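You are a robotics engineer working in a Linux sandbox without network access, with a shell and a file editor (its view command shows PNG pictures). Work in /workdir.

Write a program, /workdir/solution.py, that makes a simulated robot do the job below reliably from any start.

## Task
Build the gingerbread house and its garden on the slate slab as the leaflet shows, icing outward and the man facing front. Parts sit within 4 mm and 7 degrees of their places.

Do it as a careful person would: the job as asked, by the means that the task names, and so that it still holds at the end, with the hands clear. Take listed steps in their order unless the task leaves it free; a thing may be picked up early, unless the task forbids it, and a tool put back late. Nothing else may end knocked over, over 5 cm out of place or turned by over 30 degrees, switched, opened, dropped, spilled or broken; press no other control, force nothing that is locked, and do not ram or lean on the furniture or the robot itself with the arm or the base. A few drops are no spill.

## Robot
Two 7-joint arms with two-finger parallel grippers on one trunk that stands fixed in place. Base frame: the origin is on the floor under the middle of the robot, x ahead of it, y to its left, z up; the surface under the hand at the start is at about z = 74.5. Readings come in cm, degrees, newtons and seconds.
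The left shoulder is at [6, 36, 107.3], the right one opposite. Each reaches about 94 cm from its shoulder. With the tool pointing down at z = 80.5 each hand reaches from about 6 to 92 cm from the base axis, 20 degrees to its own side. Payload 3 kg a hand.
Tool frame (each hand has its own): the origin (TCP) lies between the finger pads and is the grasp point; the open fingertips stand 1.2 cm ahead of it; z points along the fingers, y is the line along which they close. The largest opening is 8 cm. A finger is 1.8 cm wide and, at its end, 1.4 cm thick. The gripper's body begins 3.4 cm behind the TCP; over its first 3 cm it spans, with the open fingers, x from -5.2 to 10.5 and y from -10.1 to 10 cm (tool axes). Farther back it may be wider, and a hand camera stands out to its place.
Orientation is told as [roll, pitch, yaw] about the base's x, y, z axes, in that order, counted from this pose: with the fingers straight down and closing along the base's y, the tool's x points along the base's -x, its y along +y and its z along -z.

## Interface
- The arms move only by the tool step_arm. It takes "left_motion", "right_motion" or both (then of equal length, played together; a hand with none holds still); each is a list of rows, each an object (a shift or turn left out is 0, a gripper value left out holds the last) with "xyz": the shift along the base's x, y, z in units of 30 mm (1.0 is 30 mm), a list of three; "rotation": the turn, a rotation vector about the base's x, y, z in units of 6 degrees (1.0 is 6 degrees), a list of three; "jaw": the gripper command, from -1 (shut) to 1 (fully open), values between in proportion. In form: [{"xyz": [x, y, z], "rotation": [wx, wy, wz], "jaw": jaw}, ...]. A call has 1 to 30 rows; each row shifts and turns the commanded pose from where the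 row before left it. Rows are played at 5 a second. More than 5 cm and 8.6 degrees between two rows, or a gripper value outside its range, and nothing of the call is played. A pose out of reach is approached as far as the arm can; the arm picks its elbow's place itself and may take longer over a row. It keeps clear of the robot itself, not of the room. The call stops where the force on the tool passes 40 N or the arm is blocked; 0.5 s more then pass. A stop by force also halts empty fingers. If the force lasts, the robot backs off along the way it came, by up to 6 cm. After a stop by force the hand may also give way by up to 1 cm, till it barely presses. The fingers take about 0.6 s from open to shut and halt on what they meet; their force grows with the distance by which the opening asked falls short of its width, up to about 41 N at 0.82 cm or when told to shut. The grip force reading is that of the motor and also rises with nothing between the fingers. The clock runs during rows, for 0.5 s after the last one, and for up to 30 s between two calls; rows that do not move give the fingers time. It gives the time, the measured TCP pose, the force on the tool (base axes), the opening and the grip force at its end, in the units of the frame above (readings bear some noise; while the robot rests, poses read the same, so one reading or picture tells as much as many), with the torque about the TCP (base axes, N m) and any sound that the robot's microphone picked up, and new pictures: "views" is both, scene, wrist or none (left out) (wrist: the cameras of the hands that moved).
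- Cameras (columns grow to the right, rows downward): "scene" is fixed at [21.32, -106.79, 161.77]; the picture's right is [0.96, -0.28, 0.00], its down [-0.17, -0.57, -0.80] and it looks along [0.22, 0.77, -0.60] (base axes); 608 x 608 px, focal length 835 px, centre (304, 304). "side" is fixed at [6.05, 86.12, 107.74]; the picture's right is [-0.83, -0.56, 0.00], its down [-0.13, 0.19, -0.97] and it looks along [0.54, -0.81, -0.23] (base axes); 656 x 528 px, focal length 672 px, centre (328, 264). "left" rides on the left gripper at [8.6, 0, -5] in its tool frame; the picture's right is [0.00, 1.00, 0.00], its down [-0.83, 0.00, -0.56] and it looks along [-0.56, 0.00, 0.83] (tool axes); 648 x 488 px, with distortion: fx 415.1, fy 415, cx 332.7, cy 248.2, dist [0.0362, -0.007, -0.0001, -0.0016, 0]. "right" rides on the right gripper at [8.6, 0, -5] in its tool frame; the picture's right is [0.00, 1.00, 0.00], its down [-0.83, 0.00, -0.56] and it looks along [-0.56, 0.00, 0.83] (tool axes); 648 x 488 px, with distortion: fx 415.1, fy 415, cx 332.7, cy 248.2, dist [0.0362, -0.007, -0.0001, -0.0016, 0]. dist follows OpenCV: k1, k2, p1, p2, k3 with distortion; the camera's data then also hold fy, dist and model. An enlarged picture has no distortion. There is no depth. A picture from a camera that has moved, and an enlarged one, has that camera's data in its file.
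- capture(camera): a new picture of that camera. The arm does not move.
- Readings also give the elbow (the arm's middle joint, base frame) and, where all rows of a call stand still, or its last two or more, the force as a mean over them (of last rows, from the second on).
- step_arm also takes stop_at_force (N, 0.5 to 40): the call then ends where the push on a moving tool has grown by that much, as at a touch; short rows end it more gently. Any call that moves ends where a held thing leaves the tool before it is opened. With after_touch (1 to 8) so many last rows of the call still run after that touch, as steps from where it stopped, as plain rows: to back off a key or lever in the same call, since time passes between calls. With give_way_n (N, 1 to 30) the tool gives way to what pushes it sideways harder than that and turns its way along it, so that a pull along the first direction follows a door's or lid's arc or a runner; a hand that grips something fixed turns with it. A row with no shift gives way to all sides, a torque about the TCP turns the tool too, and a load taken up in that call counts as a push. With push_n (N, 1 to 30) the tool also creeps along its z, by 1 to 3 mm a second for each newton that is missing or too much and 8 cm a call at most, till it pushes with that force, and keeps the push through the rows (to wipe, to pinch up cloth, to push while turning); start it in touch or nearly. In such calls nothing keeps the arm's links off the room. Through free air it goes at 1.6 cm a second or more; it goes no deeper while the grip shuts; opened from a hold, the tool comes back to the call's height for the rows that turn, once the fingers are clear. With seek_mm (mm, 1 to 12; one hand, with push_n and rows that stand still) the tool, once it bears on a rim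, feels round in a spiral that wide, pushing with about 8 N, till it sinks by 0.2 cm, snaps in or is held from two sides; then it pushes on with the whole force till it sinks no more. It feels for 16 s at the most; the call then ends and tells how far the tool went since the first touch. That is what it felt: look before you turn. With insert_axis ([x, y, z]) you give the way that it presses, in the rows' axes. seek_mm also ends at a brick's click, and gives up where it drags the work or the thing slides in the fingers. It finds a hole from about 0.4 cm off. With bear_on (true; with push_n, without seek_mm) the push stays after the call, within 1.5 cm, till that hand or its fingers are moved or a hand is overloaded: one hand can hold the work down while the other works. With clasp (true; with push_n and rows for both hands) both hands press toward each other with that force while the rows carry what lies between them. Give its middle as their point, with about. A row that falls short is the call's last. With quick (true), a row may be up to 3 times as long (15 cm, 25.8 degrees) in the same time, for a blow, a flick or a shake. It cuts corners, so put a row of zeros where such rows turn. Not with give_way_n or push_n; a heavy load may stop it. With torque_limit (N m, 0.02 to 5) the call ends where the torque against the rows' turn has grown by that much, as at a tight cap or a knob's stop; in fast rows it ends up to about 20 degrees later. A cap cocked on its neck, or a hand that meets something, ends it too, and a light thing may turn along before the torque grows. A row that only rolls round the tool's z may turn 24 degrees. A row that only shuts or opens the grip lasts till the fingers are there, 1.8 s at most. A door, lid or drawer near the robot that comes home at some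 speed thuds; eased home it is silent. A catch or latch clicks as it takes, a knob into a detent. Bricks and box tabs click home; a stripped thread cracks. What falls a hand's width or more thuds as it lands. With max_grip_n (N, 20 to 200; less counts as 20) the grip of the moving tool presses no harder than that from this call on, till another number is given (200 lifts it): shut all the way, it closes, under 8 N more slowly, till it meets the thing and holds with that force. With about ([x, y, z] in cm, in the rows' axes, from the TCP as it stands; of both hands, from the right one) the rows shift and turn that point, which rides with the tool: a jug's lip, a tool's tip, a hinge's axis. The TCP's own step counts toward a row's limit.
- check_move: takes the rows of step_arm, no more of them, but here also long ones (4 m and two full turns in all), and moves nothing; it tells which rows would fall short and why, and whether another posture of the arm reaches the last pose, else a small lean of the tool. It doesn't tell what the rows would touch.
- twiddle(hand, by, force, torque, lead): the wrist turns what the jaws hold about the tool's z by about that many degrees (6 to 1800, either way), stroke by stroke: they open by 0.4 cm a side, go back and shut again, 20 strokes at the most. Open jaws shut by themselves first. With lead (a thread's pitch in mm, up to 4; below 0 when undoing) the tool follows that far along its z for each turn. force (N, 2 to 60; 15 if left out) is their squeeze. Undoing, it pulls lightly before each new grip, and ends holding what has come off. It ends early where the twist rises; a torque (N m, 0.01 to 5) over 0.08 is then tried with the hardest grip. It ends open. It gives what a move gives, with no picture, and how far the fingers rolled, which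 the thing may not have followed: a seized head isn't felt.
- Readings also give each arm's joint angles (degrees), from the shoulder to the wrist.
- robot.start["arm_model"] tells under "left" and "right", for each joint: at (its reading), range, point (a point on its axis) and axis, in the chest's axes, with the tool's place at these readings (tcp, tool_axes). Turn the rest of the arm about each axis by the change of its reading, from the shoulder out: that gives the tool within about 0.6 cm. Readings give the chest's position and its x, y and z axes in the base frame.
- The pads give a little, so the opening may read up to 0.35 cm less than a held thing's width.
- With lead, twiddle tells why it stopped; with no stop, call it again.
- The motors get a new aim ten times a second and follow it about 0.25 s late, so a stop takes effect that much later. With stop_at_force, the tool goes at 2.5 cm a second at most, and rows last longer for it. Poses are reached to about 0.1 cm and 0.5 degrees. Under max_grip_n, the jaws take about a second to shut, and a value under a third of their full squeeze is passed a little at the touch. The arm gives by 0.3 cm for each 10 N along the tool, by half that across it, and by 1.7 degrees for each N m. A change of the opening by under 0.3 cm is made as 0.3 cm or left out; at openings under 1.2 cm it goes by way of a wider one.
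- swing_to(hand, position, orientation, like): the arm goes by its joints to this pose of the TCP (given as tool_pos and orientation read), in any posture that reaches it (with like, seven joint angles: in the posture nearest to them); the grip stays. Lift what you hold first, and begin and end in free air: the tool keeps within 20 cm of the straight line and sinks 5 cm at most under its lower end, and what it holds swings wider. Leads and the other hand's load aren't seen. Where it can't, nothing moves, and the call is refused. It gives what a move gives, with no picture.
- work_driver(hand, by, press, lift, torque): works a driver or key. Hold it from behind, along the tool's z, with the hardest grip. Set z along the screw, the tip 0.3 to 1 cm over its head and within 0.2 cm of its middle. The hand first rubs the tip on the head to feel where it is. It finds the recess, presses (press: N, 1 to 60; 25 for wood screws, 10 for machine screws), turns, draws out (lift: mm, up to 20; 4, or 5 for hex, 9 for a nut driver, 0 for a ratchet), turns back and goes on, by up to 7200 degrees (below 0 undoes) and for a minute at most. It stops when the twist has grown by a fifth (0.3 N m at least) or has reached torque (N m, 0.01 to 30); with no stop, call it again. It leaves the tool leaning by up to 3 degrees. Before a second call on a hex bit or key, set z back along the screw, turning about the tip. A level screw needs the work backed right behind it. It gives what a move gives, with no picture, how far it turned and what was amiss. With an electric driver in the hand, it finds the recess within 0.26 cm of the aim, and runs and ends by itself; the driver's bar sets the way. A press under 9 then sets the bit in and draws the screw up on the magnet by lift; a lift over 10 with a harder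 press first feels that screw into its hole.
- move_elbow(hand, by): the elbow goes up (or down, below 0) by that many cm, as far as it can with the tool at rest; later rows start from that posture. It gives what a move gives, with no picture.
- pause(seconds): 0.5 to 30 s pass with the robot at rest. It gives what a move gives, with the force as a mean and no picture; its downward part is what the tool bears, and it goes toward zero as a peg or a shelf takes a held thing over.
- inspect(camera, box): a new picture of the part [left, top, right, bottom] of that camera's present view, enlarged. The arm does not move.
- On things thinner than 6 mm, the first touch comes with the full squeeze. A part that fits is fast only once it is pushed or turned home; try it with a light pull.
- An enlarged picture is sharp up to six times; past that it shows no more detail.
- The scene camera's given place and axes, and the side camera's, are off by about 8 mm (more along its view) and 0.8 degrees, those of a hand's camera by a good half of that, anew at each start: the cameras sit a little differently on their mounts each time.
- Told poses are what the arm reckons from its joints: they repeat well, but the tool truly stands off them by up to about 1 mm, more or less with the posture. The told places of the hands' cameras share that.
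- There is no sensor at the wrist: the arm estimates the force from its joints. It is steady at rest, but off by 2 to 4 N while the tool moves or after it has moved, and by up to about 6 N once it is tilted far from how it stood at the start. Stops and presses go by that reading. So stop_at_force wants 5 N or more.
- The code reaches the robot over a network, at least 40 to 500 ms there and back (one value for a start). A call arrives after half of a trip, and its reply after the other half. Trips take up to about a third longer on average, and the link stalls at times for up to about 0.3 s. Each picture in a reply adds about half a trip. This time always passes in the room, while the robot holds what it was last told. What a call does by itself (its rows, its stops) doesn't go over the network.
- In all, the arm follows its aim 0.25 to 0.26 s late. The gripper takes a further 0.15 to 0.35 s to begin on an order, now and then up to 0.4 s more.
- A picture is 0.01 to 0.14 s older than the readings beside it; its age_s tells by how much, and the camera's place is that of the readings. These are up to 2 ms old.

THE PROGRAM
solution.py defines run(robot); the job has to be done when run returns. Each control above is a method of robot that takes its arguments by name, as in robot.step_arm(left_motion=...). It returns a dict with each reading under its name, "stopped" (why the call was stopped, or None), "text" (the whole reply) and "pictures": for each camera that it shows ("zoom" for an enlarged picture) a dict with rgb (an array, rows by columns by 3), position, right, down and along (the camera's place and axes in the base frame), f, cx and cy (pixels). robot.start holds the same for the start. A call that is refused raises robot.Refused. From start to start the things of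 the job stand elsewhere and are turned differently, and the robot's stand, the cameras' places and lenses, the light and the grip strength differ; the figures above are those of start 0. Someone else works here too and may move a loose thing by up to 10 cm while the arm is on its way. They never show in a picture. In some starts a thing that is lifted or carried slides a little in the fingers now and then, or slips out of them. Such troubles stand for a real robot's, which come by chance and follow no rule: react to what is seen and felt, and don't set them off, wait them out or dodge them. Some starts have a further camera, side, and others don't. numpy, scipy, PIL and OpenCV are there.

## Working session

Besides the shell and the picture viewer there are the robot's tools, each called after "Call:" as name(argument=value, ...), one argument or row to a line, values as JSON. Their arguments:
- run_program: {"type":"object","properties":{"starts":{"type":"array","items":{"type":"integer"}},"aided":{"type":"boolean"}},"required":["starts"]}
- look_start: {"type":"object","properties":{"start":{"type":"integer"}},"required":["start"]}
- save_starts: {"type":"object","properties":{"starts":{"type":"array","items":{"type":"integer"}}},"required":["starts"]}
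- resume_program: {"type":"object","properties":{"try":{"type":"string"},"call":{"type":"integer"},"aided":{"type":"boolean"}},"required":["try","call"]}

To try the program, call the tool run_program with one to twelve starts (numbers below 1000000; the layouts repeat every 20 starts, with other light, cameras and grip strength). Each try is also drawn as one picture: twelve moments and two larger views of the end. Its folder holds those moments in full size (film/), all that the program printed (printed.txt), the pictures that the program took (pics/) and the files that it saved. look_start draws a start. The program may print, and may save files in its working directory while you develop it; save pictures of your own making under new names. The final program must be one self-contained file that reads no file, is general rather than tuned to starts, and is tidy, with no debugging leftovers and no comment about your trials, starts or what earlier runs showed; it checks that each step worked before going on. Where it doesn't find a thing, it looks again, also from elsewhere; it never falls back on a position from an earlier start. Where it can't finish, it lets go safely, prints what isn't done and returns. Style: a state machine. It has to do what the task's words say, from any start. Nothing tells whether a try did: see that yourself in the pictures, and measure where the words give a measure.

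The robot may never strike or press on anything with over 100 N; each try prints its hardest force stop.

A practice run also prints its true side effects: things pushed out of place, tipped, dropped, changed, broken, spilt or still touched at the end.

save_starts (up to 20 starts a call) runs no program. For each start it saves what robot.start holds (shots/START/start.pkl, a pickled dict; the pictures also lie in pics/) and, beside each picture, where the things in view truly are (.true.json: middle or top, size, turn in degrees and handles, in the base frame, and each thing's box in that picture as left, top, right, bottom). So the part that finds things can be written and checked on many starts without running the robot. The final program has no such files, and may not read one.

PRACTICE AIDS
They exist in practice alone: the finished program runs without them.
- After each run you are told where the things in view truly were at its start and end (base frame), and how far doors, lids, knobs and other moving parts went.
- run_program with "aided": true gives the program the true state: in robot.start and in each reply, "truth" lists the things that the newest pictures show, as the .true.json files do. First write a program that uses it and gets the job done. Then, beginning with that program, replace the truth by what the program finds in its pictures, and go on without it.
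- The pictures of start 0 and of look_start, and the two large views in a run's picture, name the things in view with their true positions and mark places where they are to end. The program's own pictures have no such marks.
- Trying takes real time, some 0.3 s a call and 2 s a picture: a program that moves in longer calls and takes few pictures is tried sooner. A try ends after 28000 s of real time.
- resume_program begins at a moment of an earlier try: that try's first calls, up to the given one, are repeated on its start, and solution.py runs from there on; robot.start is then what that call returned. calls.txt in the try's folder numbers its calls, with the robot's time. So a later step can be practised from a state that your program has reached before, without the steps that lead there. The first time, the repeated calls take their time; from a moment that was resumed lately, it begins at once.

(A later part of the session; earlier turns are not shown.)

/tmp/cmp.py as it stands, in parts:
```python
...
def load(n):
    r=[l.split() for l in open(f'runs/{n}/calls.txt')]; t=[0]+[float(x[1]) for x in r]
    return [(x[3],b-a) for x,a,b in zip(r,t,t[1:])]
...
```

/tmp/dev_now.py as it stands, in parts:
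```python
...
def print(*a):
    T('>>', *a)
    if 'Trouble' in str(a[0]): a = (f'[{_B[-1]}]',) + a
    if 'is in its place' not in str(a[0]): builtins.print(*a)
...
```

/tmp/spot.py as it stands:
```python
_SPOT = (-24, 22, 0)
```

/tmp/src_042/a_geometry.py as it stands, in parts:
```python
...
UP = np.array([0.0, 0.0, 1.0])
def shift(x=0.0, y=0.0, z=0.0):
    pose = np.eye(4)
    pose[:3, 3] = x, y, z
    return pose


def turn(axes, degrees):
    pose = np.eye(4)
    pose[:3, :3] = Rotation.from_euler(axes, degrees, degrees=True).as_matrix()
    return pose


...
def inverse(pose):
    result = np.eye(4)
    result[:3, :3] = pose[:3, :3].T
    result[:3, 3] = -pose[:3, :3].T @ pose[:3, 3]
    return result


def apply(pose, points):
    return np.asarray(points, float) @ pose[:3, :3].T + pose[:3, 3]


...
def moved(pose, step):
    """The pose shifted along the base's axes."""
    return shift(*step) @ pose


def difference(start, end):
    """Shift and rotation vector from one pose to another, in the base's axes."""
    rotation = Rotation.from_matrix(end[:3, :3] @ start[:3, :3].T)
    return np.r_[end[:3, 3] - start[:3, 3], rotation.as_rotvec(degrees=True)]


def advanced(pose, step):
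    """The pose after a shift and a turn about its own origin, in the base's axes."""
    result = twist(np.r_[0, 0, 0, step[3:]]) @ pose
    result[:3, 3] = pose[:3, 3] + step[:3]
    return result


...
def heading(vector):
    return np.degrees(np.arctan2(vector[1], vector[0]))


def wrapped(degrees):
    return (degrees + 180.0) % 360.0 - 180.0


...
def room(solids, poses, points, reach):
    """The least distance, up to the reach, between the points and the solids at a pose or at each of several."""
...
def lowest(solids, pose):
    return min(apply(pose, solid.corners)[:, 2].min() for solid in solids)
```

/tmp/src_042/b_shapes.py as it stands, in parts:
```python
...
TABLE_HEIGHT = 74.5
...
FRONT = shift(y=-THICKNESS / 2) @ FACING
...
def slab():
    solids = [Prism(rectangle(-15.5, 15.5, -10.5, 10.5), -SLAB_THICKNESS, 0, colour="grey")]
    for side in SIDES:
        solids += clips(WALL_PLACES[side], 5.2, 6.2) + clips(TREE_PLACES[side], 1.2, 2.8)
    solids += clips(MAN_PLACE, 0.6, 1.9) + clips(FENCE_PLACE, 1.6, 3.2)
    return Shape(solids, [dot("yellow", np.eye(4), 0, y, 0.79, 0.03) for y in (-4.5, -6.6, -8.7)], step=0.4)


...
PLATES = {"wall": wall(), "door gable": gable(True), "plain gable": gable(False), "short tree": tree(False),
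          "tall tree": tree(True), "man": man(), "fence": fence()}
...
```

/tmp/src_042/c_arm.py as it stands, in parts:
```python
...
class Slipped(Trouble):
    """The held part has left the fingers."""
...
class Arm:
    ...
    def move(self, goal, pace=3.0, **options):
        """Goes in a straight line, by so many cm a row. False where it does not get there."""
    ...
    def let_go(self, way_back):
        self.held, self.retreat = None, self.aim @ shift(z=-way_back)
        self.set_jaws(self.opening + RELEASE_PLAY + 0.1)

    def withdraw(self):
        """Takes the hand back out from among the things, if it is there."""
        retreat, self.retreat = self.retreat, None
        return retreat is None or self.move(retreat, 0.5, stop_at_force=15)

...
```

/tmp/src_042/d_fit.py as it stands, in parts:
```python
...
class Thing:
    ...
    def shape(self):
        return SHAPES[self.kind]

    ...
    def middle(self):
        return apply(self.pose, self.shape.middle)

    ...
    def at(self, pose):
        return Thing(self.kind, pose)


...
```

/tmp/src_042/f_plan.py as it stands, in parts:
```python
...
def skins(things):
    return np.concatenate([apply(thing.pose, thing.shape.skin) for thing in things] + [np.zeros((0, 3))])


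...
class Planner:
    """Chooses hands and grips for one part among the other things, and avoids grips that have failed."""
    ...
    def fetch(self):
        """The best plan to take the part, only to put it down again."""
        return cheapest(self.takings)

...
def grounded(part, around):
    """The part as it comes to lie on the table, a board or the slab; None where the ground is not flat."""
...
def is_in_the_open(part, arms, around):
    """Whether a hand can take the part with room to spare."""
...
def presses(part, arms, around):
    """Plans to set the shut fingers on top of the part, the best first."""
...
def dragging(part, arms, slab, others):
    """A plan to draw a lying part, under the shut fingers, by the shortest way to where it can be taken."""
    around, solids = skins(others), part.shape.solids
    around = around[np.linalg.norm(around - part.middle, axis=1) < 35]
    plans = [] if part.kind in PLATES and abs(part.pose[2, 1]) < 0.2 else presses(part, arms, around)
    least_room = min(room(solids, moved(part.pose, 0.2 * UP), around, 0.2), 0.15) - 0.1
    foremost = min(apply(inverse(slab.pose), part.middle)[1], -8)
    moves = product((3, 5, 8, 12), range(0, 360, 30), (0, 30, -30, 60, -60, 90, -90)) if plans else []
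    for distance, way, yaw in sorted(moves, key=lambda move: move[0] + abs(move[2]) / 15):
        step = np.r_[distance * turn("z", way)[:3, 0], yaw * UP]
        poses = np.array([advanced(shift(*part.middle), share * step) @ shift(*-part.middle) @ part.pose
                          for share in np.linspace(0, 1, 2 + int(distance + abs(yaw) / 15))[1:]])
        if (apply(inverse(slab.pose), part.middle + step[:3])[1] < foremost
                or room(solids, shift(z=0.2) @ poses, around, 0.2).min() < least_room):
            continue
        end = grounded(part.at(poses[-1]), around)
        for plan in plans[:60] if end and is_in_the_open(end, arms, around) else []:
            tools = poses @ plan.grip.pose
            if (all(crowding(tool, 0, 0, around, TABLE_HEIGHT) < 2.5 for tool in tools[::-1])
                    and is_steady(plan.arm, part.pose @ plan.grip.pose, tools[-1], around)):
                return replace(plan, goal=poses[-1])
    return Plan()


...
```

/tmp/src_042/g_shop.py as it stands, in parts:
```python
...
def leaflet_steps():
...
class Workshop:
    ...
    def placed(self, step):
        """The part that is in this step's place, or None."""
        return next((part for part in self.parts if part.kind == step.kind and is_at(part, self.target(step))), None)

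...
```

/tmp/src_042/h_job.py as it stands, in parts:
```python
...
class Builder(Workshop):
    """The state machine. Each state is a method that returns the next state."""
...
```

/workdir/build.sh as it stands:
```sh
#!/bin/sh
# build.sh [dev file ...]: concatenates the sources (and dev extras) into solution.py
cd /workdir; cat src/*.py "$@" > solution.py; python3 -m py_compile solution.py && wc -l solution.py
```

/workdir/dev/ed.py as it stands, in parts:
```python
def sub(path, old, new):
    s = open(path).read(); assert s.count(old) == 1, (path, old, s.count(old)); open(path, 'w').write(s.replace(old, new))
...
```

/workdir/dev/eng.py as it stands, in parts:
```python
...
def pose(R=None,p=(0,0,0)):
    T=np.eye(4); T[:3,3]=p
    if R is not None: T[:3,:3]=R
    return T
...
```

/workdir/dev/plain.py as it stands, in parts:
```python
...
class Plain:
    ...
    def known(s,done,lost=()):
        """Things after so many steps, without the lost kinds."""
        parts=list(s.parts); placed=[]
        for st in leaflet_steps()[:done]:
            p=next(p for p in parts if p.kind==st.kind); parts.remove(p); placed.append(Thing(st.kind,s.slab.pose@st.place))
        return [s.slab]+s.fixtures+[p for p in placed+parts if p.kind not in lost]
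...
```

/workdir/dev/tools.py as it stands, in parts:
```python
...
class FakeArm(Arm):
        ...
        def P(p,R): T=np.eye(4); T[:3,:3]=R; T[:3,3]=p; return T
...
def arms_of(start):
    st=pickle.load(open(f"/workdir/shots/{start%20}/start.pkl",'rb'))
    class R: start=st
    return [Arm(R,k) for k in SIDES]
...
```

```bash
cd /workdir; export PYTHONPATH=dev:/tmp:$PYTHONPATH; export OMP_NUM_THREADS=1 OPENBLAS_NUM_THREADS=1
cat > dev/fallen.py <<'E'
# Made-up poses of parts that topple off their rails, and whether a plan is found for each
from plain import *
def cases(count=8):
    if os.path.exists('/tmp/fallen.pkl'): return pickle.load(open('/tmp/fallen.pkl','rb'))
    rng=np.random.default_rng(1); runs=[Plain(f[11:-4]) for f in sorted(glob.glob('/tmp/plain_03[58]*.pkl'))]; out=[]
    for done,st in enumerate(leaflet_steps()):
        n=0
        while st.kind in PLATES and n<count:
            R=runs[rng.integers(len(runs))]; K=R.known(done); p=next(p for p in K[len(R.fixtures)+1+done:] if p.kind==st.kind); K.remove(p)
            around=skins(K); around=around[np.linalg.norm(around-p.middle,axis=1)<20]; S=p.shape.solids
            dx,dy,yaw,way=rng.uniform(-1.5,1.5),rng.uniform(-1.5,1.5),rng.normal()*7,(-1)**n
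            foot=p.pose@shift(dx,dy,0.86 if abs(dy)<1.0 else 0.06)@turn('z',yaw)@shift(y=-0.35*way)
            poses=np.array([foot@turn('x',way*a)@shift(y=0.35*way) for a in range(0,120)])
            r=room(S,poses,around,0.3); low=np.array([lowest(S,q) for q in poses])
            bad=(r<-0.03)|(low<TABLE_HEIGHT)
            if bad[0]: continue
            a=np.argmax(bad)-1
            if a<12: continue
            out.append(dict(run=R.name,done=done,kind=st.kind,pose=poses[a],angle=way*a,known=[(k.kind,k.pose) for k in K])); n+=1
    pickle.dump(out,open('/tmp/fallen.pkl','wb')); return out
def attempt(c):
    K=[Thing(*k) for k in c['known']]; part=Thing(c['kind'],c['pose']); arms=arms_of(int(c['run'].split('start')[1])); st=leaflet_steps()[c['done']]
    t=time.time(); P=Planner(arms,part,K[0].pose@st.place,st.engagement+1.8,K,[]).fetch()
    if P: return 'grip %.1f'%P.cost
    t=time.time(); P=dragging(part,arms,K[0],K)
    return ('drag %s %.0f'%((part.at(P.goal).middle-part.middle)[:2].round(0),difference(part.pose,P.goal)[5]) if P else 'NONE')+' %.0fs'%(time.time()-t)
if __name__=='__main__':
    C=cases(); want=[int(a) for a in sys.argv[2:]] or range(len(C))
    for i in list(want)[int(sys.argv[1])::2]: c=C[i]; print(i,c['run'],leaflet_steps()[c['done']].name,c['angle'],attempt(c),flush=True)
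E
python3 -c "
from fallen import *; print(len(cases()))"
(timeout 560 python3 dev/fallen.py 0 > /tmp/o1.txt 2>&1 & timeout 560 python3 dev/fallen.py 1 > /tmp/o2.txt 2>&1; wait); cat /tmp/o1.txt /tmp/o2.txt | sort -n | cut -d' ' -f1,3-
```

```text
80
0 left wall 105 NONE 15s
1 left wall -94 NONE 8s
2 left wall 106 NONE 18s
3 left wall -89 grip 7.7
4 left wall 93 grip 7.4
5 left wall -59 grip 8.5
6 left wall 96 grip 11.1
7 left wall -62 NONE 13s
8 right wall 99 NONE 10s
9 right wall -91 NONE 5s
10 right wall 89 grip 5.9
11 right wall -53 drag [ -6. -10.] 30 8s
12 right wall 89 grip 7.9
13 right wall -68 NONE 7s
14 right wall 90 grip 6.5
15 right wall -89 grip 7.0
16 door gable 90 grip 4.6
17 door gable -50 grip 4.4
18 door gable 89 grip 4.4
19 door gable -39 grip 4.2
20 door gable 90 grip 4.8
21 door gable -45 grip 4.4
22 door gable 90 grip 4.7
23 door gable -40 grip 4.5
24 plain gable 90 grip 6.1
25 plain gable -98 grip 5.7
26 plain gable 91 grip 6.2
27 plain gable -99 grip 5.7
28 plain gable 90 grip 6.3
29 plain gable -95 grip 6.0
30 plain gable 90 grip 6.1
31 plain gable -91 grip 5.7
32 right short tree 92 grip 5.1
33 right short tree -97 grip 4.0
34 right short tree 91 grip 3.9
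35 right short tree -68 grip 4.5
36 right short tree 71 grip 3.8
37 right short tree -105 grip 4.7
38 right short tree 56 grip 4.4
39 right short tree -105 grip 4.4
40 left short tree 100 grip 4.3
41 left short tree -90 grip 3.6
42 left short tree 98 grip 3.8
43 left short tree -90 grip 3.8
44 left short tree 90 grip 4.4
45 left short tree -90 grip 4.1
46 left short tree 94 grip 4.3
47 left short tree -90 grip 3.8
48 right tall tree 76 grip 3.3
49 right tall tree -90 grip 3.7
50 right tall tree 90 grip 4.1
51 right tall tree -90 grip 3.6
52 right tall tree 61 grip 2.9
53 right tall tree -90 grip 3.6
54 right tall tree 91 grip 3.6
55 right tall tree -90 grip 3.6
56 left tall tree 90 grip 3.8
57 left tall tree -90 grip 3.6
58 left tall tree 102 grip 3.6
59 left tall tree -92 grip 3.9
60 left tall tree 90 grip 3.8
61 left tall tree -102 grip 4.2
62 left tall tree 95 grip 4.0
63 left tall tree -90 grip 3.6
64 man 105 grip 4.6
65 man -102 grip 4.9
66 man 32 grip 2.0
67 man -104 grip 4.5
68 man 99 grip 4.0
69 man -104 grip 4.5
70 man 90 grip 3.4
71 man -95 grip 4.5
72 fence 90 grip 4.3
73 fence -90 grip 3.6
74 fence 109 grip 3.8
75 fence -101 grip 4.0
76 fence 98 grip 4.2
77 fence -104 grip 3.7
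78 fence 106 grip 3.9
79 fence -96 grip 4.0
```

```bash
cd /workdir; export PYTHONPATH=dev:/tmp:$PYTHONPATH; export OMP_NUM_THREADS=1 OPENBLAS_NUM_THREADS=1
cat > /tmp/u3.py <<'E'
from fallen import *
C=cases()
for i in [int(a) for a in sys.argv[1:]]:
    c=C[i]; K=[Thing(*k) for k in c['known']]; part=Thing(c['kind'],c['pose']); arms=arms_of(int(c['run'].split('start')[1])); slab=K[0]
    b=[k for k in K if k.kind=='first board'][0]
    around, solids = skins(K), part.shape.solids
    around = around[np.linalg.norm(around - part.middle, axis=1) < 35]
    plans=presses(part,arms,around); now=room(solids, moved(part.pose, 0.2 * UP), around, 0.2)
    print('CASE',i,c['angle'],'in board',apply(inverse(b.pose),part.middle).round(1),'yaw %.0f'%wrapped(heading(part.pose[:3,0])-heading(b.pose[:3,0])),'presses',len(plans),'room now %.2f'%now)
    foremost = min(apply(inverse(slab.pose), part.middle)[1], -8); out=[]
    for distance, way, yaw in product((3, 5, 8, 12), range(0, 360, 30), (0, 30, -30, 60, -60, 90, -90)):
        step = np.r_[distance * turn("z", way+heading(part.pose[:3,0]))[:3, 0], yaw * UP]
        poses = np.array([advanced(shift(*part.middle), share * step) @ shift(*-part.middle) @ part.pose for share in np.linspace(0, 1, 2 + int(distance + abs(yaw) / 15))[1:]])
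        r=room(solids, shift(z=0.2) @ poses, around, 0.2).min()
        if r>=min(now,.15)-0.3 and (yaw==0 or r>=min(now,.15)-0.1):
            g=grounded(part.at(poses[-1]), around); e=g or part.at(poses[-1])
            o=is_in_the_open(e,arms,around)
            if yaw==0 or o: out.append('%d/%d/%d r%.2f%s%s%s'%(distance,way,yaw,r,' FRONT'*bool(apply(inverse(slab.pose), part.middle + step[:3])[1] < foremost),' gr'*bool(g),' OPEN'*o))
    print('   ','; '.join(out[:30]),flush=True)
E
(python3 /tmp/u3.py 0 1 2 7 > /tmp/o1.txt 2>&1 & python3 /tmp/u3.py 8 9 13 > /tmp/o2.txt 2>&1; wait); cat /tmp/o1.txt /tmp/o2.txt
```

```text
CASE 0 105 in board [  3.2 -14.9   0.5] yaw -4 presses 130 room now 0.17
    3/0/0 r0.17 FRONT OPEN; 3/210/0 r0.20 FRONT OPEN; 3/240/0 r0.20 FRONT OPEN; 3/240/30 r0.19 FRONT OPEN; 3/270/0 r0.20 FRONT OPEN; 3/270/30 r0.20 FRONT OPEN; 3/270/-30 r0.13 FRONT OPEN; 3/300/0 r0.20 FRONT OPEN; 3/300/30 r0.20 FRONT OPEN; 3/300/-30 r0.08 FRONT OPEN; 3/330/0 r0.20 FRONT OPEN; 5/0/0 r0.17 FRONT OPEN; 5/210/0 r0.20 FRONT; 5/210/30 r0.13 FRONT OPEN; 5/240/0 r0.20 FRONT gr; 5/240/30 r0.20 FRONT OPEN; 5/240/-30 r0.20 FRONT OPEN; 5/270/0 r0.20 FRONT gr; 5/270/30 r0.20 FRONT OPEN; 5/270/60 r0.13 FRONT OPEN; 5/300/0 r0.20 FRONT gr; 5/300/30 r0.20 FRONT OPEN; 5/300/-30 r0.20 FRONT OPEN; 5/330/0 r0.20 FRONT OPEN; 5/330/30 r0.20 FRONT OPEN; 5/330/-30 r0.05 FRONT OPEN; 8/0/0 r0.17 FRONT OPEN; 8/0/30 r0.09 FRONT OPEN; 8/210/0 r0.20 FRONT; 8/210/30 r0.20 FRONT OPEN
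CASE 1 -94 in board [ 4.2 -8.5  1. ] yaw -1 presses 124 room now 0.17
    3/0/0 r0.17 FRONT OPEN; 3/180/0 r-0.09; 3/210/0 r0.06 FRONT; 3/240/0 r0.01 FRONT; 3/270/0 r-0.02 FRONT; 3/300/0 r0.01 FRONT OPEN; 3/330/0 r0.08 FRONT OPEN; 5/0/0 r0.18 FRONT OPEN; 5/240/0 r-0.10 FRONT; 5/270/0 r-0.14 FRONT; 5/300/0 r-0.11 FRONT OPEN; 5/330/0 r0.02 FRONT OPEN; 8/0/0 r0.08 FRONT OPEN; 8/270/0 r-0.14 FRONT gr; 8/300/0 r-0.14 FRONT OPEN; 8/330/0 r-0.08 FRONT OPEN; 12/270/0 r-0.14 FRONT gr OPEN; 12/300/0 r-0.14 FRONT gr OPEN; 12/330/0 r-0.14 FRONT OPEN
CASE 2 106 in board [  3.1 -15.4   0.4] yaw 0 presses 166 room now 0.20
    3/0/0 r0.20 OPEN; 3/30/0 r-0.14 OPEN; 3/180/0 r0.20 FRONT; 3/210/0 r0.20 FRONT OPEN; 3/240/0 r0.20 FRONT OPEN; 3/240/30 r0.20 FRONT OPEN; 3/270/0 r0.20 FRONT gr; 3/270/30 r0.20 FRONT OPEN; 3/300/0 r0.20 FRONT OPEN; 3/300/30 r0.20 FRONT OPEN; 3/300/-30 r0.15 FRONT OPEN; 3/330/0 r0.20 FRONT OPEN; 5/0/0 r0.20 OPEN; 5/180/0 r0.20 FRONT; 5/210/0 r0.20 FRONT OPEN; 5/210/30 r0.15 FRONT OPEN; 5/240/0 r0.20 FRONT gr; 5/240/30 r0.20 FRONT OPEN; 5/270/0 r0.20 FRONT gr OPEN; 5/270/30 r0.20 FRONT OPEN; 5/270/60 r0.13 FRONT OPEN; 5/300/0 r0.20 FRONT gr; 5/300/30 r0.20 FRONT OPEN; 5/300/-30 r0.20 FRONT OPEN; 5/330/0 r0.20 FRONT OPEN; 5/330/30 r0.19 FRONT OPEN; 5/330/-30 r0.13 FRONT OPEN; 8/180/0 r0.20 FRONT; 8/210/0 r0.20 FRONT gr; 8/210/30 r0.20 FRONT OPEN
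CASE 7 -62 in board [ 4.2 -7.5  2.6] yaw -4 presses 399 room now -0.08
    3/0/0 r-0.08 FRONT OPEN; 3/30/0 r-0.34 OPEN; 3/60/0 r-0.35 OPEN; 3/90/0 r-0.35 OPEN; 3/120/0 r-0.35 OPEN; 3/150/0 r-0.34; 3/180/0 r-0.10; 3/210/0 r0.01 FRONT OPEN; 3/240/0 r0.20 FRONT OPEN; 3/240/30 r0.20 FRONT OPEN; 3/270/0 r0.20 FRONT OPEN; 3/270/30 r0.20 FRONT OPEN; 3/270/-30 r-0.07 FRONT OPEN; 3/300/0 r0.20 FRONT OPEN; 3/300/30 r0.20 FRONT OPEN; 3/300/-30 r-0.14 FRONT OPEN; 3/330/0 r0.20 FRONT OPEN; 3/330/30 r-0.02 FRONT OPEN; 5/0/0 r-0.03 FRONT OPEN; 5/0/30 r-0.18 FRONT OPEN; 5/30/0 r-0.35 OPEN; 5/60/0 r-0.35 OPEN; 5/90/0 r-0.35; 5/120/0 r-0.35; 5/150/0 r-0.35 OPEN; 5/180/0 r-0.33; 5/210/0 r-0.35 FRONT OPEN; 5/210/-30 r-0.17 FRONT OPEN; 5/240/0 r0.20 FRONT OPEN; 5/240/30 r0.20 FRONT OPEN
CASE 8 99 in board [ 4.2 -7.   0.9] yaw -6 presses 149 room now 0.18
    3/0/0 r0.19 FRONT OPEN; 3/30/0 r-0.03 OPEN; 3/150/0 r-0.08; 3/180/0 r-0.05; 5/0/0 r0.19 FRONT OPEN; 8/0/0 r0.19 FRONT OPEN; 12/0/0 r0.19 FRONT OPEN
CASE 9 -91 in board [ 4.5 -2.1  1.1] yaw 6 presses 67 room now 0.18
    3/0/0 r0.18 OPEN; 3/150/0 r-0.01; 3/180/0 r0.17; 3/210/0 r0.13; 3/240/0 r0.10; 3/270/0 r0.10; 3/300/0 r0.11 OPEN; 3/300/30 r0.08 OPEN; 3/300/-30 r0.08 OPEN; 3/300/-60 r0.05 OPEN; 3/330/0 r0.15 OPEN; 3/330/-30 r0.12 OPEN; 5/0/0 r0.18 OPEN; 5/240/0 r0.05; 5/240/60 r0.06 OPEN; 5/270/0 r0.04; 5/270/30 r0.05 OPEN; 5/300/0 r0.07 OPEN; 5/300/30 r0.06 OPEN; 5/300/-30 r0.06 OPEN; 5/300/60 r0.05 OPEN; 5/300/-60 r0.06 OPEN; 5/300/-90 r0.06 OPEN; 5/330/0 r0.13 OPEN; 5/330/30 r0.08 OPEN; 5/330/-30 r0.13 OPEN; 8/240/0 r0.01 OPEN; 8/270/0 r0.04 OPEN; 8/300/0 r0.06 OPEN; 8/300/-30 r0.06 OPEN
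CASE 13 -68 in board [ 2.9 -0.3  2.5] yaw -4 presses 115 room now -0.09
    3/0/0 r-0.09 OPEN; 3/30/0 r-0.35 OPEN; 3/60/0 r-0.35 OPEN; 3/90/0 r-0.35; 3/120/0 r-0.35; 3/150/0 r-0.35; 3/180/0 r-0.26; 3/210/0 r-0.03; 3/210/-30 r-0.17 OPEN; 3/240/0 r0.01 OPEN; 3/240/30 r0.20 OPEN; 3/240/-30 r-0.11 OPEN; 3/270/0 r0.20 OPEN; 3/270/30 r0.20 OPEN; 3/270/-30 r-0.09 OPEN; 3/300/0 r0.20 OPEN; 3/300/30 r0.20 OPEN; 3/300/-30 r-0.13 OPEN; 3/330/0 r0.20 OPEN; 3/330/30 r-0.17 OPEN; 5/0/0 r-0.02 OPEN; 5/30/0 r-0.35 OPEN; 5/60/0 r-0.35 OPEN; 5/90/0 r-0.35; 5/120/0 r-0.35; 5/150/0 r-0.35; 5/180/0 r-0.27; 5/210/0 r-0.30; 5/210/-30 r0.06 OPEN; 5/240/0 r-0.35 OPEN
```

```bash
cd /workdir; export PYTHONPATH=dev:/tmp:$PYTHONPATH; export OMP_NUM_THREADS=1 OPENBLAS_NUM_THREADS=1
python3 - <<'E'
from ed import *
F='src/f_plan.py'
sub(F,'''    foremost = min(apply(inverse(slab.pose), part.middle)[1], -8)
''','''    foremost = min(part.middle[0] - 1.2, slab.middle[0] - 8)
''')
sub(F,'''        step = np.r_[distance * turn("z", way)[:3, 0], yaw * UP]
''','''        step = np.r_[distance * turn("z", way + heading(part.pose[:3, 0]))[:3, 0], yaw * UP]
''')
sub(F,'''        if (apply(inverse(slab.pose), part.middle + step[:3])[1] < foremost
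                or room(solids, shift(z=0.2) @ poses, around, 0.2).min() < least_room):
            continue
        end = grounded(part.at(poses[-1]), around)
''','''        if part.middle[0] + step[0] < foremost or room(solids, shift(z=0.2) @ poses, around, 0.2).min() < least_room:
            continue
        # After a short, straight way the part lies much as before, also where the ground is not flat.
        end = grounded(part.at(poses[-1]), around) or (distance <= 5 and not yaw and part.at(poses[-1]))
''')
E
cat > /tmp/u4.py <<'E'
from fallen import *
D=pickle.load(open('/tmp/u618.pkl','rb'))
print('618',attempt(dict(run='042_start618',done=1,kind='wall',pose=D['wall'],known=D['known'])))
E
(python3 dev/fallen.py 0 0 1 2 7 8 9 11 13 > /tmp/o1.txt 2>&1 & python3 dev/fallen.py 1 0 1 2 7 8 9 11 13 > /tmp/o2.txt 2>&1; wait); cat /tmp/o1.txt /tmp/o2.txt | sort -n | cut -d' ' -f1,3-; python3 /tmp/u4.py
```

```text
0 left wall 105 drag [-0. -3.] 0 14s
1 left wall -94 drag [-0. -3.] 0 7s
2 left wall 106 drag [ 0. -3.] 0 17s
7 left wall -62 drag [-0. -3.] 0 13s
8 right wall 99 drag [-0. -3.] 0 9s
9 right wall -91 drag [ 0. -3.] 0 4s
11 right wall -53 drag [-8. -9.] 90 9s
13 right wall -68 drag [-0. -3.] 0 5s
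618 drag [ 0. -5.] 0 6s
```

```bash
cd /workdir; export PYTHONPATH=dev:/tmp:$PYTHONPATH
cat > dev/topple.py <<'E'


# ======== dev only: topples parts off their rails after the first lift, and ends after the last of them is set in
_toppled = []
_lift0, _choose0 = Builder.lift, Builder.choose
def lift(self):
    following = _lift0(self)
    if self.step.name in _TOPPLE and self.step.name not in _toppled:
        _toppled.append(self.step.name)
        arm, part = self.holder, self.part
        dy, angle = _TOPPLE[self.step.name]
        arm.move(part.pose @ shift(0, dy, -1.2) @ turn('x', angle) @ inverse(arm.in_hand), 0.5, stop_at_force=10)
        arm.let_go(7); arm.withdraw()
        raise Slipped(part)
    return following
def choose(self):
    if all(self.placed(s) for s in self.steps if s.name in _TOPPLE): return self.finish
    return _choose0(self)
Builder.lift, Builder.choose = lift, choose
E
echo '_TOPPLE={"left wall":(-0.6,30),"right wall":(-0.3,30)}' > /tmp/spot.py; ./build.sh dev/topple.py /tmp/spot.py dev/trace.py; python3 /tmp/u3.py 11 | cut -c1-600
```

```text
2500 solution.py
CASE 11 -53 in board [ 5.  -0.9  2.9] yaw -12 presses 211 room now 0.13
    3/0/0 r0.20; 3/210/0 r0.20; 3/240/0 r0.20; 3/270/0 r0.20; 3/300/0 r0.20; 3/330/0 r0.20; 5/0/0 r0.20; 5/210/0 r-0.07; 5/240/0 r0.20; 5/270/0 r0.20; 5/300/0 r0.20; 5/330/0 r0.20; 8/0/0 r0.20; 8/270/0 r0.20; 8/300/0 r0.20; 8/330/0 r0.20; 12/0/0 r0.20; 12/270/0 r0.20; 12/300/0 r0.20; 12/330/0 r0.20; 12/330/90 r0.20 gr OPEN; 12/330/-90 r0.12 gr OPEN
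```

Call:
resume_program(
  try="042_start618",
  call=1,
)

```text
start 618: the program ran to its end; ended at 672 s after 344 calls; force stops 0; side effects: none; picture: runs/043_start618/film.png
truly, at the start (base frame, cm): slate slab middle [54.4, -6.9, 75.6], turned -76.0 degrees; gingerbread wall middle [40.1, 20.7, 78.3], turned -86.0 degrees; gingerbread door gable middle [54.6, 21.8, 80.9], turned -86.0 degrees; short biscuit tree middle [39.2, 32.2, 78.3], turned -86.0 degrees; tall biscuit tree middle [53.7, 33.3, 79.3], turned -86.0 degrees; gingerbread roof middle [42.6, -33.9, 76.4], turned -86.0 degrees; gingerbread wall middle [47.1, 21.3, 78.3], turned -86.0 degrees; gingerbread plain gable middle [62.5, 22.4, 80.9], turned -86.0 degrees; short biscuit tree middle [46.2, 32.7, 78.3], turned -86.0 degrees; tall biscuit tree middle [61.7, 33.9, 79.3], turned -86.0 degrees; gingerbread roof middle [43.8, -49.2, 76.4], turned 169.0 degrees; gingerbread man middle [60.6, -33.2, 78.6], turned -86.0 degrees; chocolate biscuit fence middle [61.3, -43.2, 77.0], turned -86.0 degrees; candy stick middle [54.5, -38.6, 76.6], turned 5.0 degrees; first biscuit board middle [51.3, 25.6, 75.3], turned -86.0 degrees; second biscuit board middle [50.0, -39.9, 75.4], turned -86.0 degrees
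truly, at the end (base frame, cm): slate slab middle [54.4, -6.9, 75.6], turned -76.0 degrees; gingerbread wall middle [55.7, -2.0, 78.9], turned -166.0 degrees; gingerbread door gable middle [54.6, 21.8, 80.9], turned -86.0 degrees; short biscuit tree middle [39.2, 32.2, 78.3], turned -86.0 degrees; tall biscuit tree middle [53.7, 33.3, 79.3], turned -86.0 degrees; gingerbread roof middle [42.6, -33.9, 76.4], turned -86.0 degrees; gingerbread wall middle [57.9, -10.7, 78.9], turned 14.0 degrees; gingerbread plain gable middle [62.5, 22.4, 80.9], turned -86.0 degrees; short biscuit tree middle [46.2, 32.7, 78.3], turned -86.0 degrees; tall biscuit tree middle [61.7, 33.9, 79.3], turned -86.0 degrees; gingerbread roof middle [43.8, -49.2, 76.4], turned 169.0 degrees; gingerbread man middle [60.6, -33.2, 78.6], turned -86.0 degrees; chocolate biscuit fence middle [61.3, -43.2, 77.0], turned -86.0 degrees; candy stick middle [54.5, -38.6, 76.6], turned 5.0 degrees; second biscuit board middle [50.0, -39.9, 75.4], turned -86.0 degrees
[lift] Trouble: the wall slipped out of the fingers
[present] Trouble: the left arm did not get on: stopped (left hand): the held thing left the tool; the commanded pose is now the measured one
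[recover] Trouble: the wall slipped out of the fingers
[lift] Trouble: the wall slipped out of the fingers
Not done: door gable, plain gable, left roof, right roof, candy stick, right short tree, left short tree, right tall tree, left tall tree, man, fence.
```

```bash
cd /workdir; grep -v "fit#" $(ls -d runs/*/ | tail -1)trace.txt | cut -c1-150 | tail -n +8
```

```text
locate [left wall] call 60 t 90.8 real 83
decide [left wall] call 64 t 112.4 real 97
   transfer left [0.06 0.   4.44] w 0.7 tilt 15 15 drop 0.05 cost 1.1 2s
reach [left wall] call 64 t 112.4 real 99
grasp [left wall] call 70 t 125.4 real 106
   closed 0.67
lift [left wall] call 74 t 128.9 real 110
>> Trouble: the wall slipped out of the fingers
recover [left wall] call 78 t 140.5 real 120
search [left wall] call 79 t 140.5 real 122
   identify#30 v[20, 21, 22, 23] 1/1 5s wall [34.9 20.4 75.3] up [ 0.01  0.98 -0.17]
choose [left wall] call 93 t 168.9 real 147
locate [left wall] call 93 t 168.9 real 147
decide [left wall] call 96 t 180.9 real 156
   transfer NO PLAN 0s
   relay NO PLAN 1s
   fetch NO PLAN 0s
   dragging ('right', 'tilt', 0, array([ 0.19, -2.99,  0.  ]), np.float64(0.0)) 18s
drag [left wall] call 96 t 180.9 real 174
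   closed 0.0
   STOP right stopped in row 8 (right hand): the force on the tool changed by as much as was asked; the  [] [1.0, -0.8, -1.4] left to go [-0.01 -0.07 
   SHORT right [0.43 0.22] [ 61.8  32.5  -0.1 114.5  -0.1  33.2  62. ] 
search [left wall] call 110 t 227.6 real 203
   SHORT right [0.33 0.25] [ 61.5  21.2   0.3 114.7  -0.3  44.2  62.1] 
   identify#44 v[27, 28, 29, 30] 1/1 5s wall [35.1 17.4 75.2] up [ 0.01  0.99 -0.15]
choose [left wall] call 127 t 257.4 real 230
locate [left wall] call 127 t 257.4 real 230
decide [left wall] call 131 t 270.6 real 240
   transfer NO PLAN 0s
   relay left [6.3  0.87 2.87] w 6.0 tilt 15 False drop 0.0 cost 8.4 11s
reach [left wall] call 131 t 270.6 real 250
grasp [left wall] call 137 t 289.1 real 260
   closed 5.76
lift [left wall] call 141 t 292.4 real 264
carry [left wall] call 142 t 296.5 real 266
   setting NO PLAN 0s
present [left wall] call 142 t 296.5 real 266
   handover right [0.   0.   4.45] w 0.7 tilt 99 49 drop 0.05 cost 0.1 1s
   STOP left stopped (left hand): the held thing left the tool; the commanded pose is now the measured  ['heard: thud'] [1.9, -2.6, -2.3] left to go [
>> Trouble: the left arm did not get on: stopped (left hand): the held thing left the tool; the commanded pose is now the measured one
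recover [left wall] call 147 t 305.2 real 275
>> Trouble: the wall slipped out of the fingers
recover [left wall] call 148 t 305.2 real 277
search [left wall] call 149 t 305.2 real 279
   identify#59 v[35, 36, 37, 38] 1/1 5s wall [ 57.7 -10.9  76.8] up [-0.07  1.    0.03]
choose [left wall] call 166 t 342.8 real 304
locate [left wall] call 166 t 342.8 real 304
decide [left wall] call 169 t 351.7 real 311
   transfer NO PLAN 0s
   relay left [2.75 0.92 3.  ] w 6.0 tilt 19 False drop 0.0 cost 6.1 23s
reach [left wall] call 169 t 351.7 real 334
grasp [left wall] call 177 t 388.3 real 353
   closed 5.76
lift [left wall] call 181 t 392.6 real 358
carry [left wall] call 182 t 396.6 real 360
   setting NO PLAN 0s
present [left wall] call 182 t 396.6 real 360
   handover right [-0.12  0.    4.42] w 0.7 tilt 87 49 drop 0.05 cost 0.6 1s
   handover right [-0.12  0.    4.42] w 0.7 tilt 49 49 drop 0.05 cost 0.5 1s
reach [left wall] call 192 t 409.9 real 378
grasp [left wall] call 197 t 420.7 real 388
   closed 0.67
take_over [left wall] call 201 t 424.3 real 393
carry [left wall] call 207 t 440.6 real 409
   setting right [-0.12  0.    4.42] w 0.67 tilt 48 30 drop 0.05 cost 0.5 0s
align [left wall] call 221 t 456.6 real 429
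insert [left wall] call 222 t 458.5 real 430
release [left wall] call 228 t 463.2 real 438
check [left wall] call 230 t 468.0 real 441
>> The left wall is in its place.
choose [] call 233 t 468.0 real 444
locate [right wall] call 233 t 468.0 real 444
decide [right wall] call 239 t 478.8 real 452
   transfer left [-5.66  0.    5.04] w 0.7 tilt 15 15 drop 0.05 cost 3.6 2s
reach [right wall] call 239 t 478.8 real 454
grasp [right wall] call 244 t 489.2 real 460
   closed 0.67
lift [right wall] call 248 t 492.6 real 464
>> Trouble: the wall slipped out of the fingers
recover [right wall] call 252 t 503.6 real 472
search [right wall] call 253 t 503.6 real 474
   identify#88 v[61, 62, 63, 64] 1/1 5s wall [43.2 21.5 76.5] up [-0.    1.    0.01]
choose [right wall] call 273 t 541.2 real 504
locate [right wall] call 273 t 541.2 real 504
decide [right wall] call 276 t 553.5 real 512
   transfer NO PLAN 0s
   relay left [2.59 1.15 3.  ] w 6.0 tilt 30 False drop 0.0 cost 7.9 14s
reach [right wall] call 276 t 553.5 real 527
grasp [right wall] call 280 t 574.3 real 537
   closed 5.76
lift [right wall] call 284 t 577.8 real 541
carry [right wall] call 285 t 581.6 real 543
   setting NO PLAN 0s
present [right wall] call 285 t 581.6 real 543
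   handover right [-1.66  0.    4.44] w 0.7 tilt 90 49 drop 0.05 cost 1.0 2s
   handover right [-1.66  0.    4.44] w 0.7 tilt 49 49 drop 0.05 cost 1.0 2s
reach [right wall] call 296 t 599.5 real 568
grasp [right wall] call 301 t 610.4 real 578
   closed 0.67
take_over [right wall] call 305 t 613.9 real 583
carry [right wall] call 311 t 629.6 real 599
   setting right [-1.66  0.    4.44] w 0.67 tilt 49 15 drop 0.05 cost 0.5 0s
align [right wall] call 323 t 646.4 real 620
insert [right wall] call 324 t 648.3 real 622
release [right wall] call 330 t 652.7 real 629
check [right wall] call 332 t 657.5 real 632
>> The right wall is in its place.
choose [] call 335 t 657.5 real 635
finish [] call 335 t 657.5 real 635
>> Not done: door gable, plain gable, left roof, right roof, candy stick, right short tree, left short tree, right tall tree, left tall tree, man, fen
mounts [array([-0.14, -0.09, -0.71,  0.33, -0.01, -0.39]), array([ 0.35, -0.57, -1.13, -0.14, -0.25,  0.13])] casts [array([0.06, 0.08], dtype=float32
```

```bash
cd /workdir && ls && cat build.sh && diff -r src /tmp/src_042 | head -100
```

```text
__pycache__
build.sh
dev
pics
runs
shots
solution.py
src
start0
#!/bin/sh
# build.sh [dev file ...]: concatenates the sources (and dev extras) into solution.py
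cd /workdir; cat src/*.py "$@" > solution.py; python3 -m py_compile solution.py && wc -l solution.py
diff -r src/f_plan.py /tmp/src_042/f_plan.py
335c335
<     foremost = min(part.middle[0] - 1.2, slab.middle[0] - 8)
---
>     foremost = min(apply(inverse(slab.pose), part.middle)[1], -8)
338c338
<         step = np.r_[distance * turn("z", way + heading(part.pose[:3, 0]))[:3, 0], yaw * UP]
---
>         step = np.r_[distance * turn("z", way)[:3, 0], yaw * UP]
341c341,342
<         if part.middle[0] + step[0] < foremost or room(solids, shift(z=0.2) @ poses, around, 0.2).min() < least_room:
---
>         if (apply(inverse(slab.pose), part.middle + step[:3])[1] < foremost
>                 or room(solids, shift(z=0.2) @ poses, around, 0.2).min() < least_room):
343,344c344
<         # After a short, straight way the part lies much as before, also where the ground is not flat.
<         end = grounded(part.at(poses[-1]), around) or (distance <= 5 and not yaw and part.at(poses[-1]))
---
>         end = grounded(part.at(poses[-1]), around)
```

```bash
cd /workdir && cp solution.py /tmp/dev_043.py && cp /tmp/final_042.py solution.py && python3 -m py_compile solution.py && cat /tmp/src_042/*.py | cmp - solution.py && echo "same as 042 sources"; ls -l --time-style=full-iso /tmp/final_042.py; ls -d runs/04[2-9]* | head -20; for f in $(find runs -path '*042*' -name '*.py' | head -3); do cmp $f solution.py && echo "same as $f"; done; echo "hooks:"; grep -c -E '_TOPPLE|truth|open\(' solution.py; wc -l solution.py
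```

```text
same as 042 sources
-rw-r--r-- 1 agent agent 114120 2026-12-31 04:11:45.122536190 +0000 /tmp/final_042.py
runs/042_start601
runs/042_start602
runs/042_start605
runs/042_start607
runs/042_start610
runs/042_start611
runs/042_start612
runs/042_start613
runs/042_start615
runs/042_start617
runs/042_start618
runs/042_start619
runs/043_start618
same as runs/042_start618/solution.py
same as runs/042_start619/solution.py
same as runs/042_start610/solution.py
hooks:
2
2367 solution.py
```

```bash
cd /workdir && grep -n -E '_TOPPLE|truth|open\(' solution.py
```

```text
1587:def is_in_the_open(part, arms, around):
1631:        for plan in plans[:60] if end and is_in_the_open(end, arms, around) else []:
```

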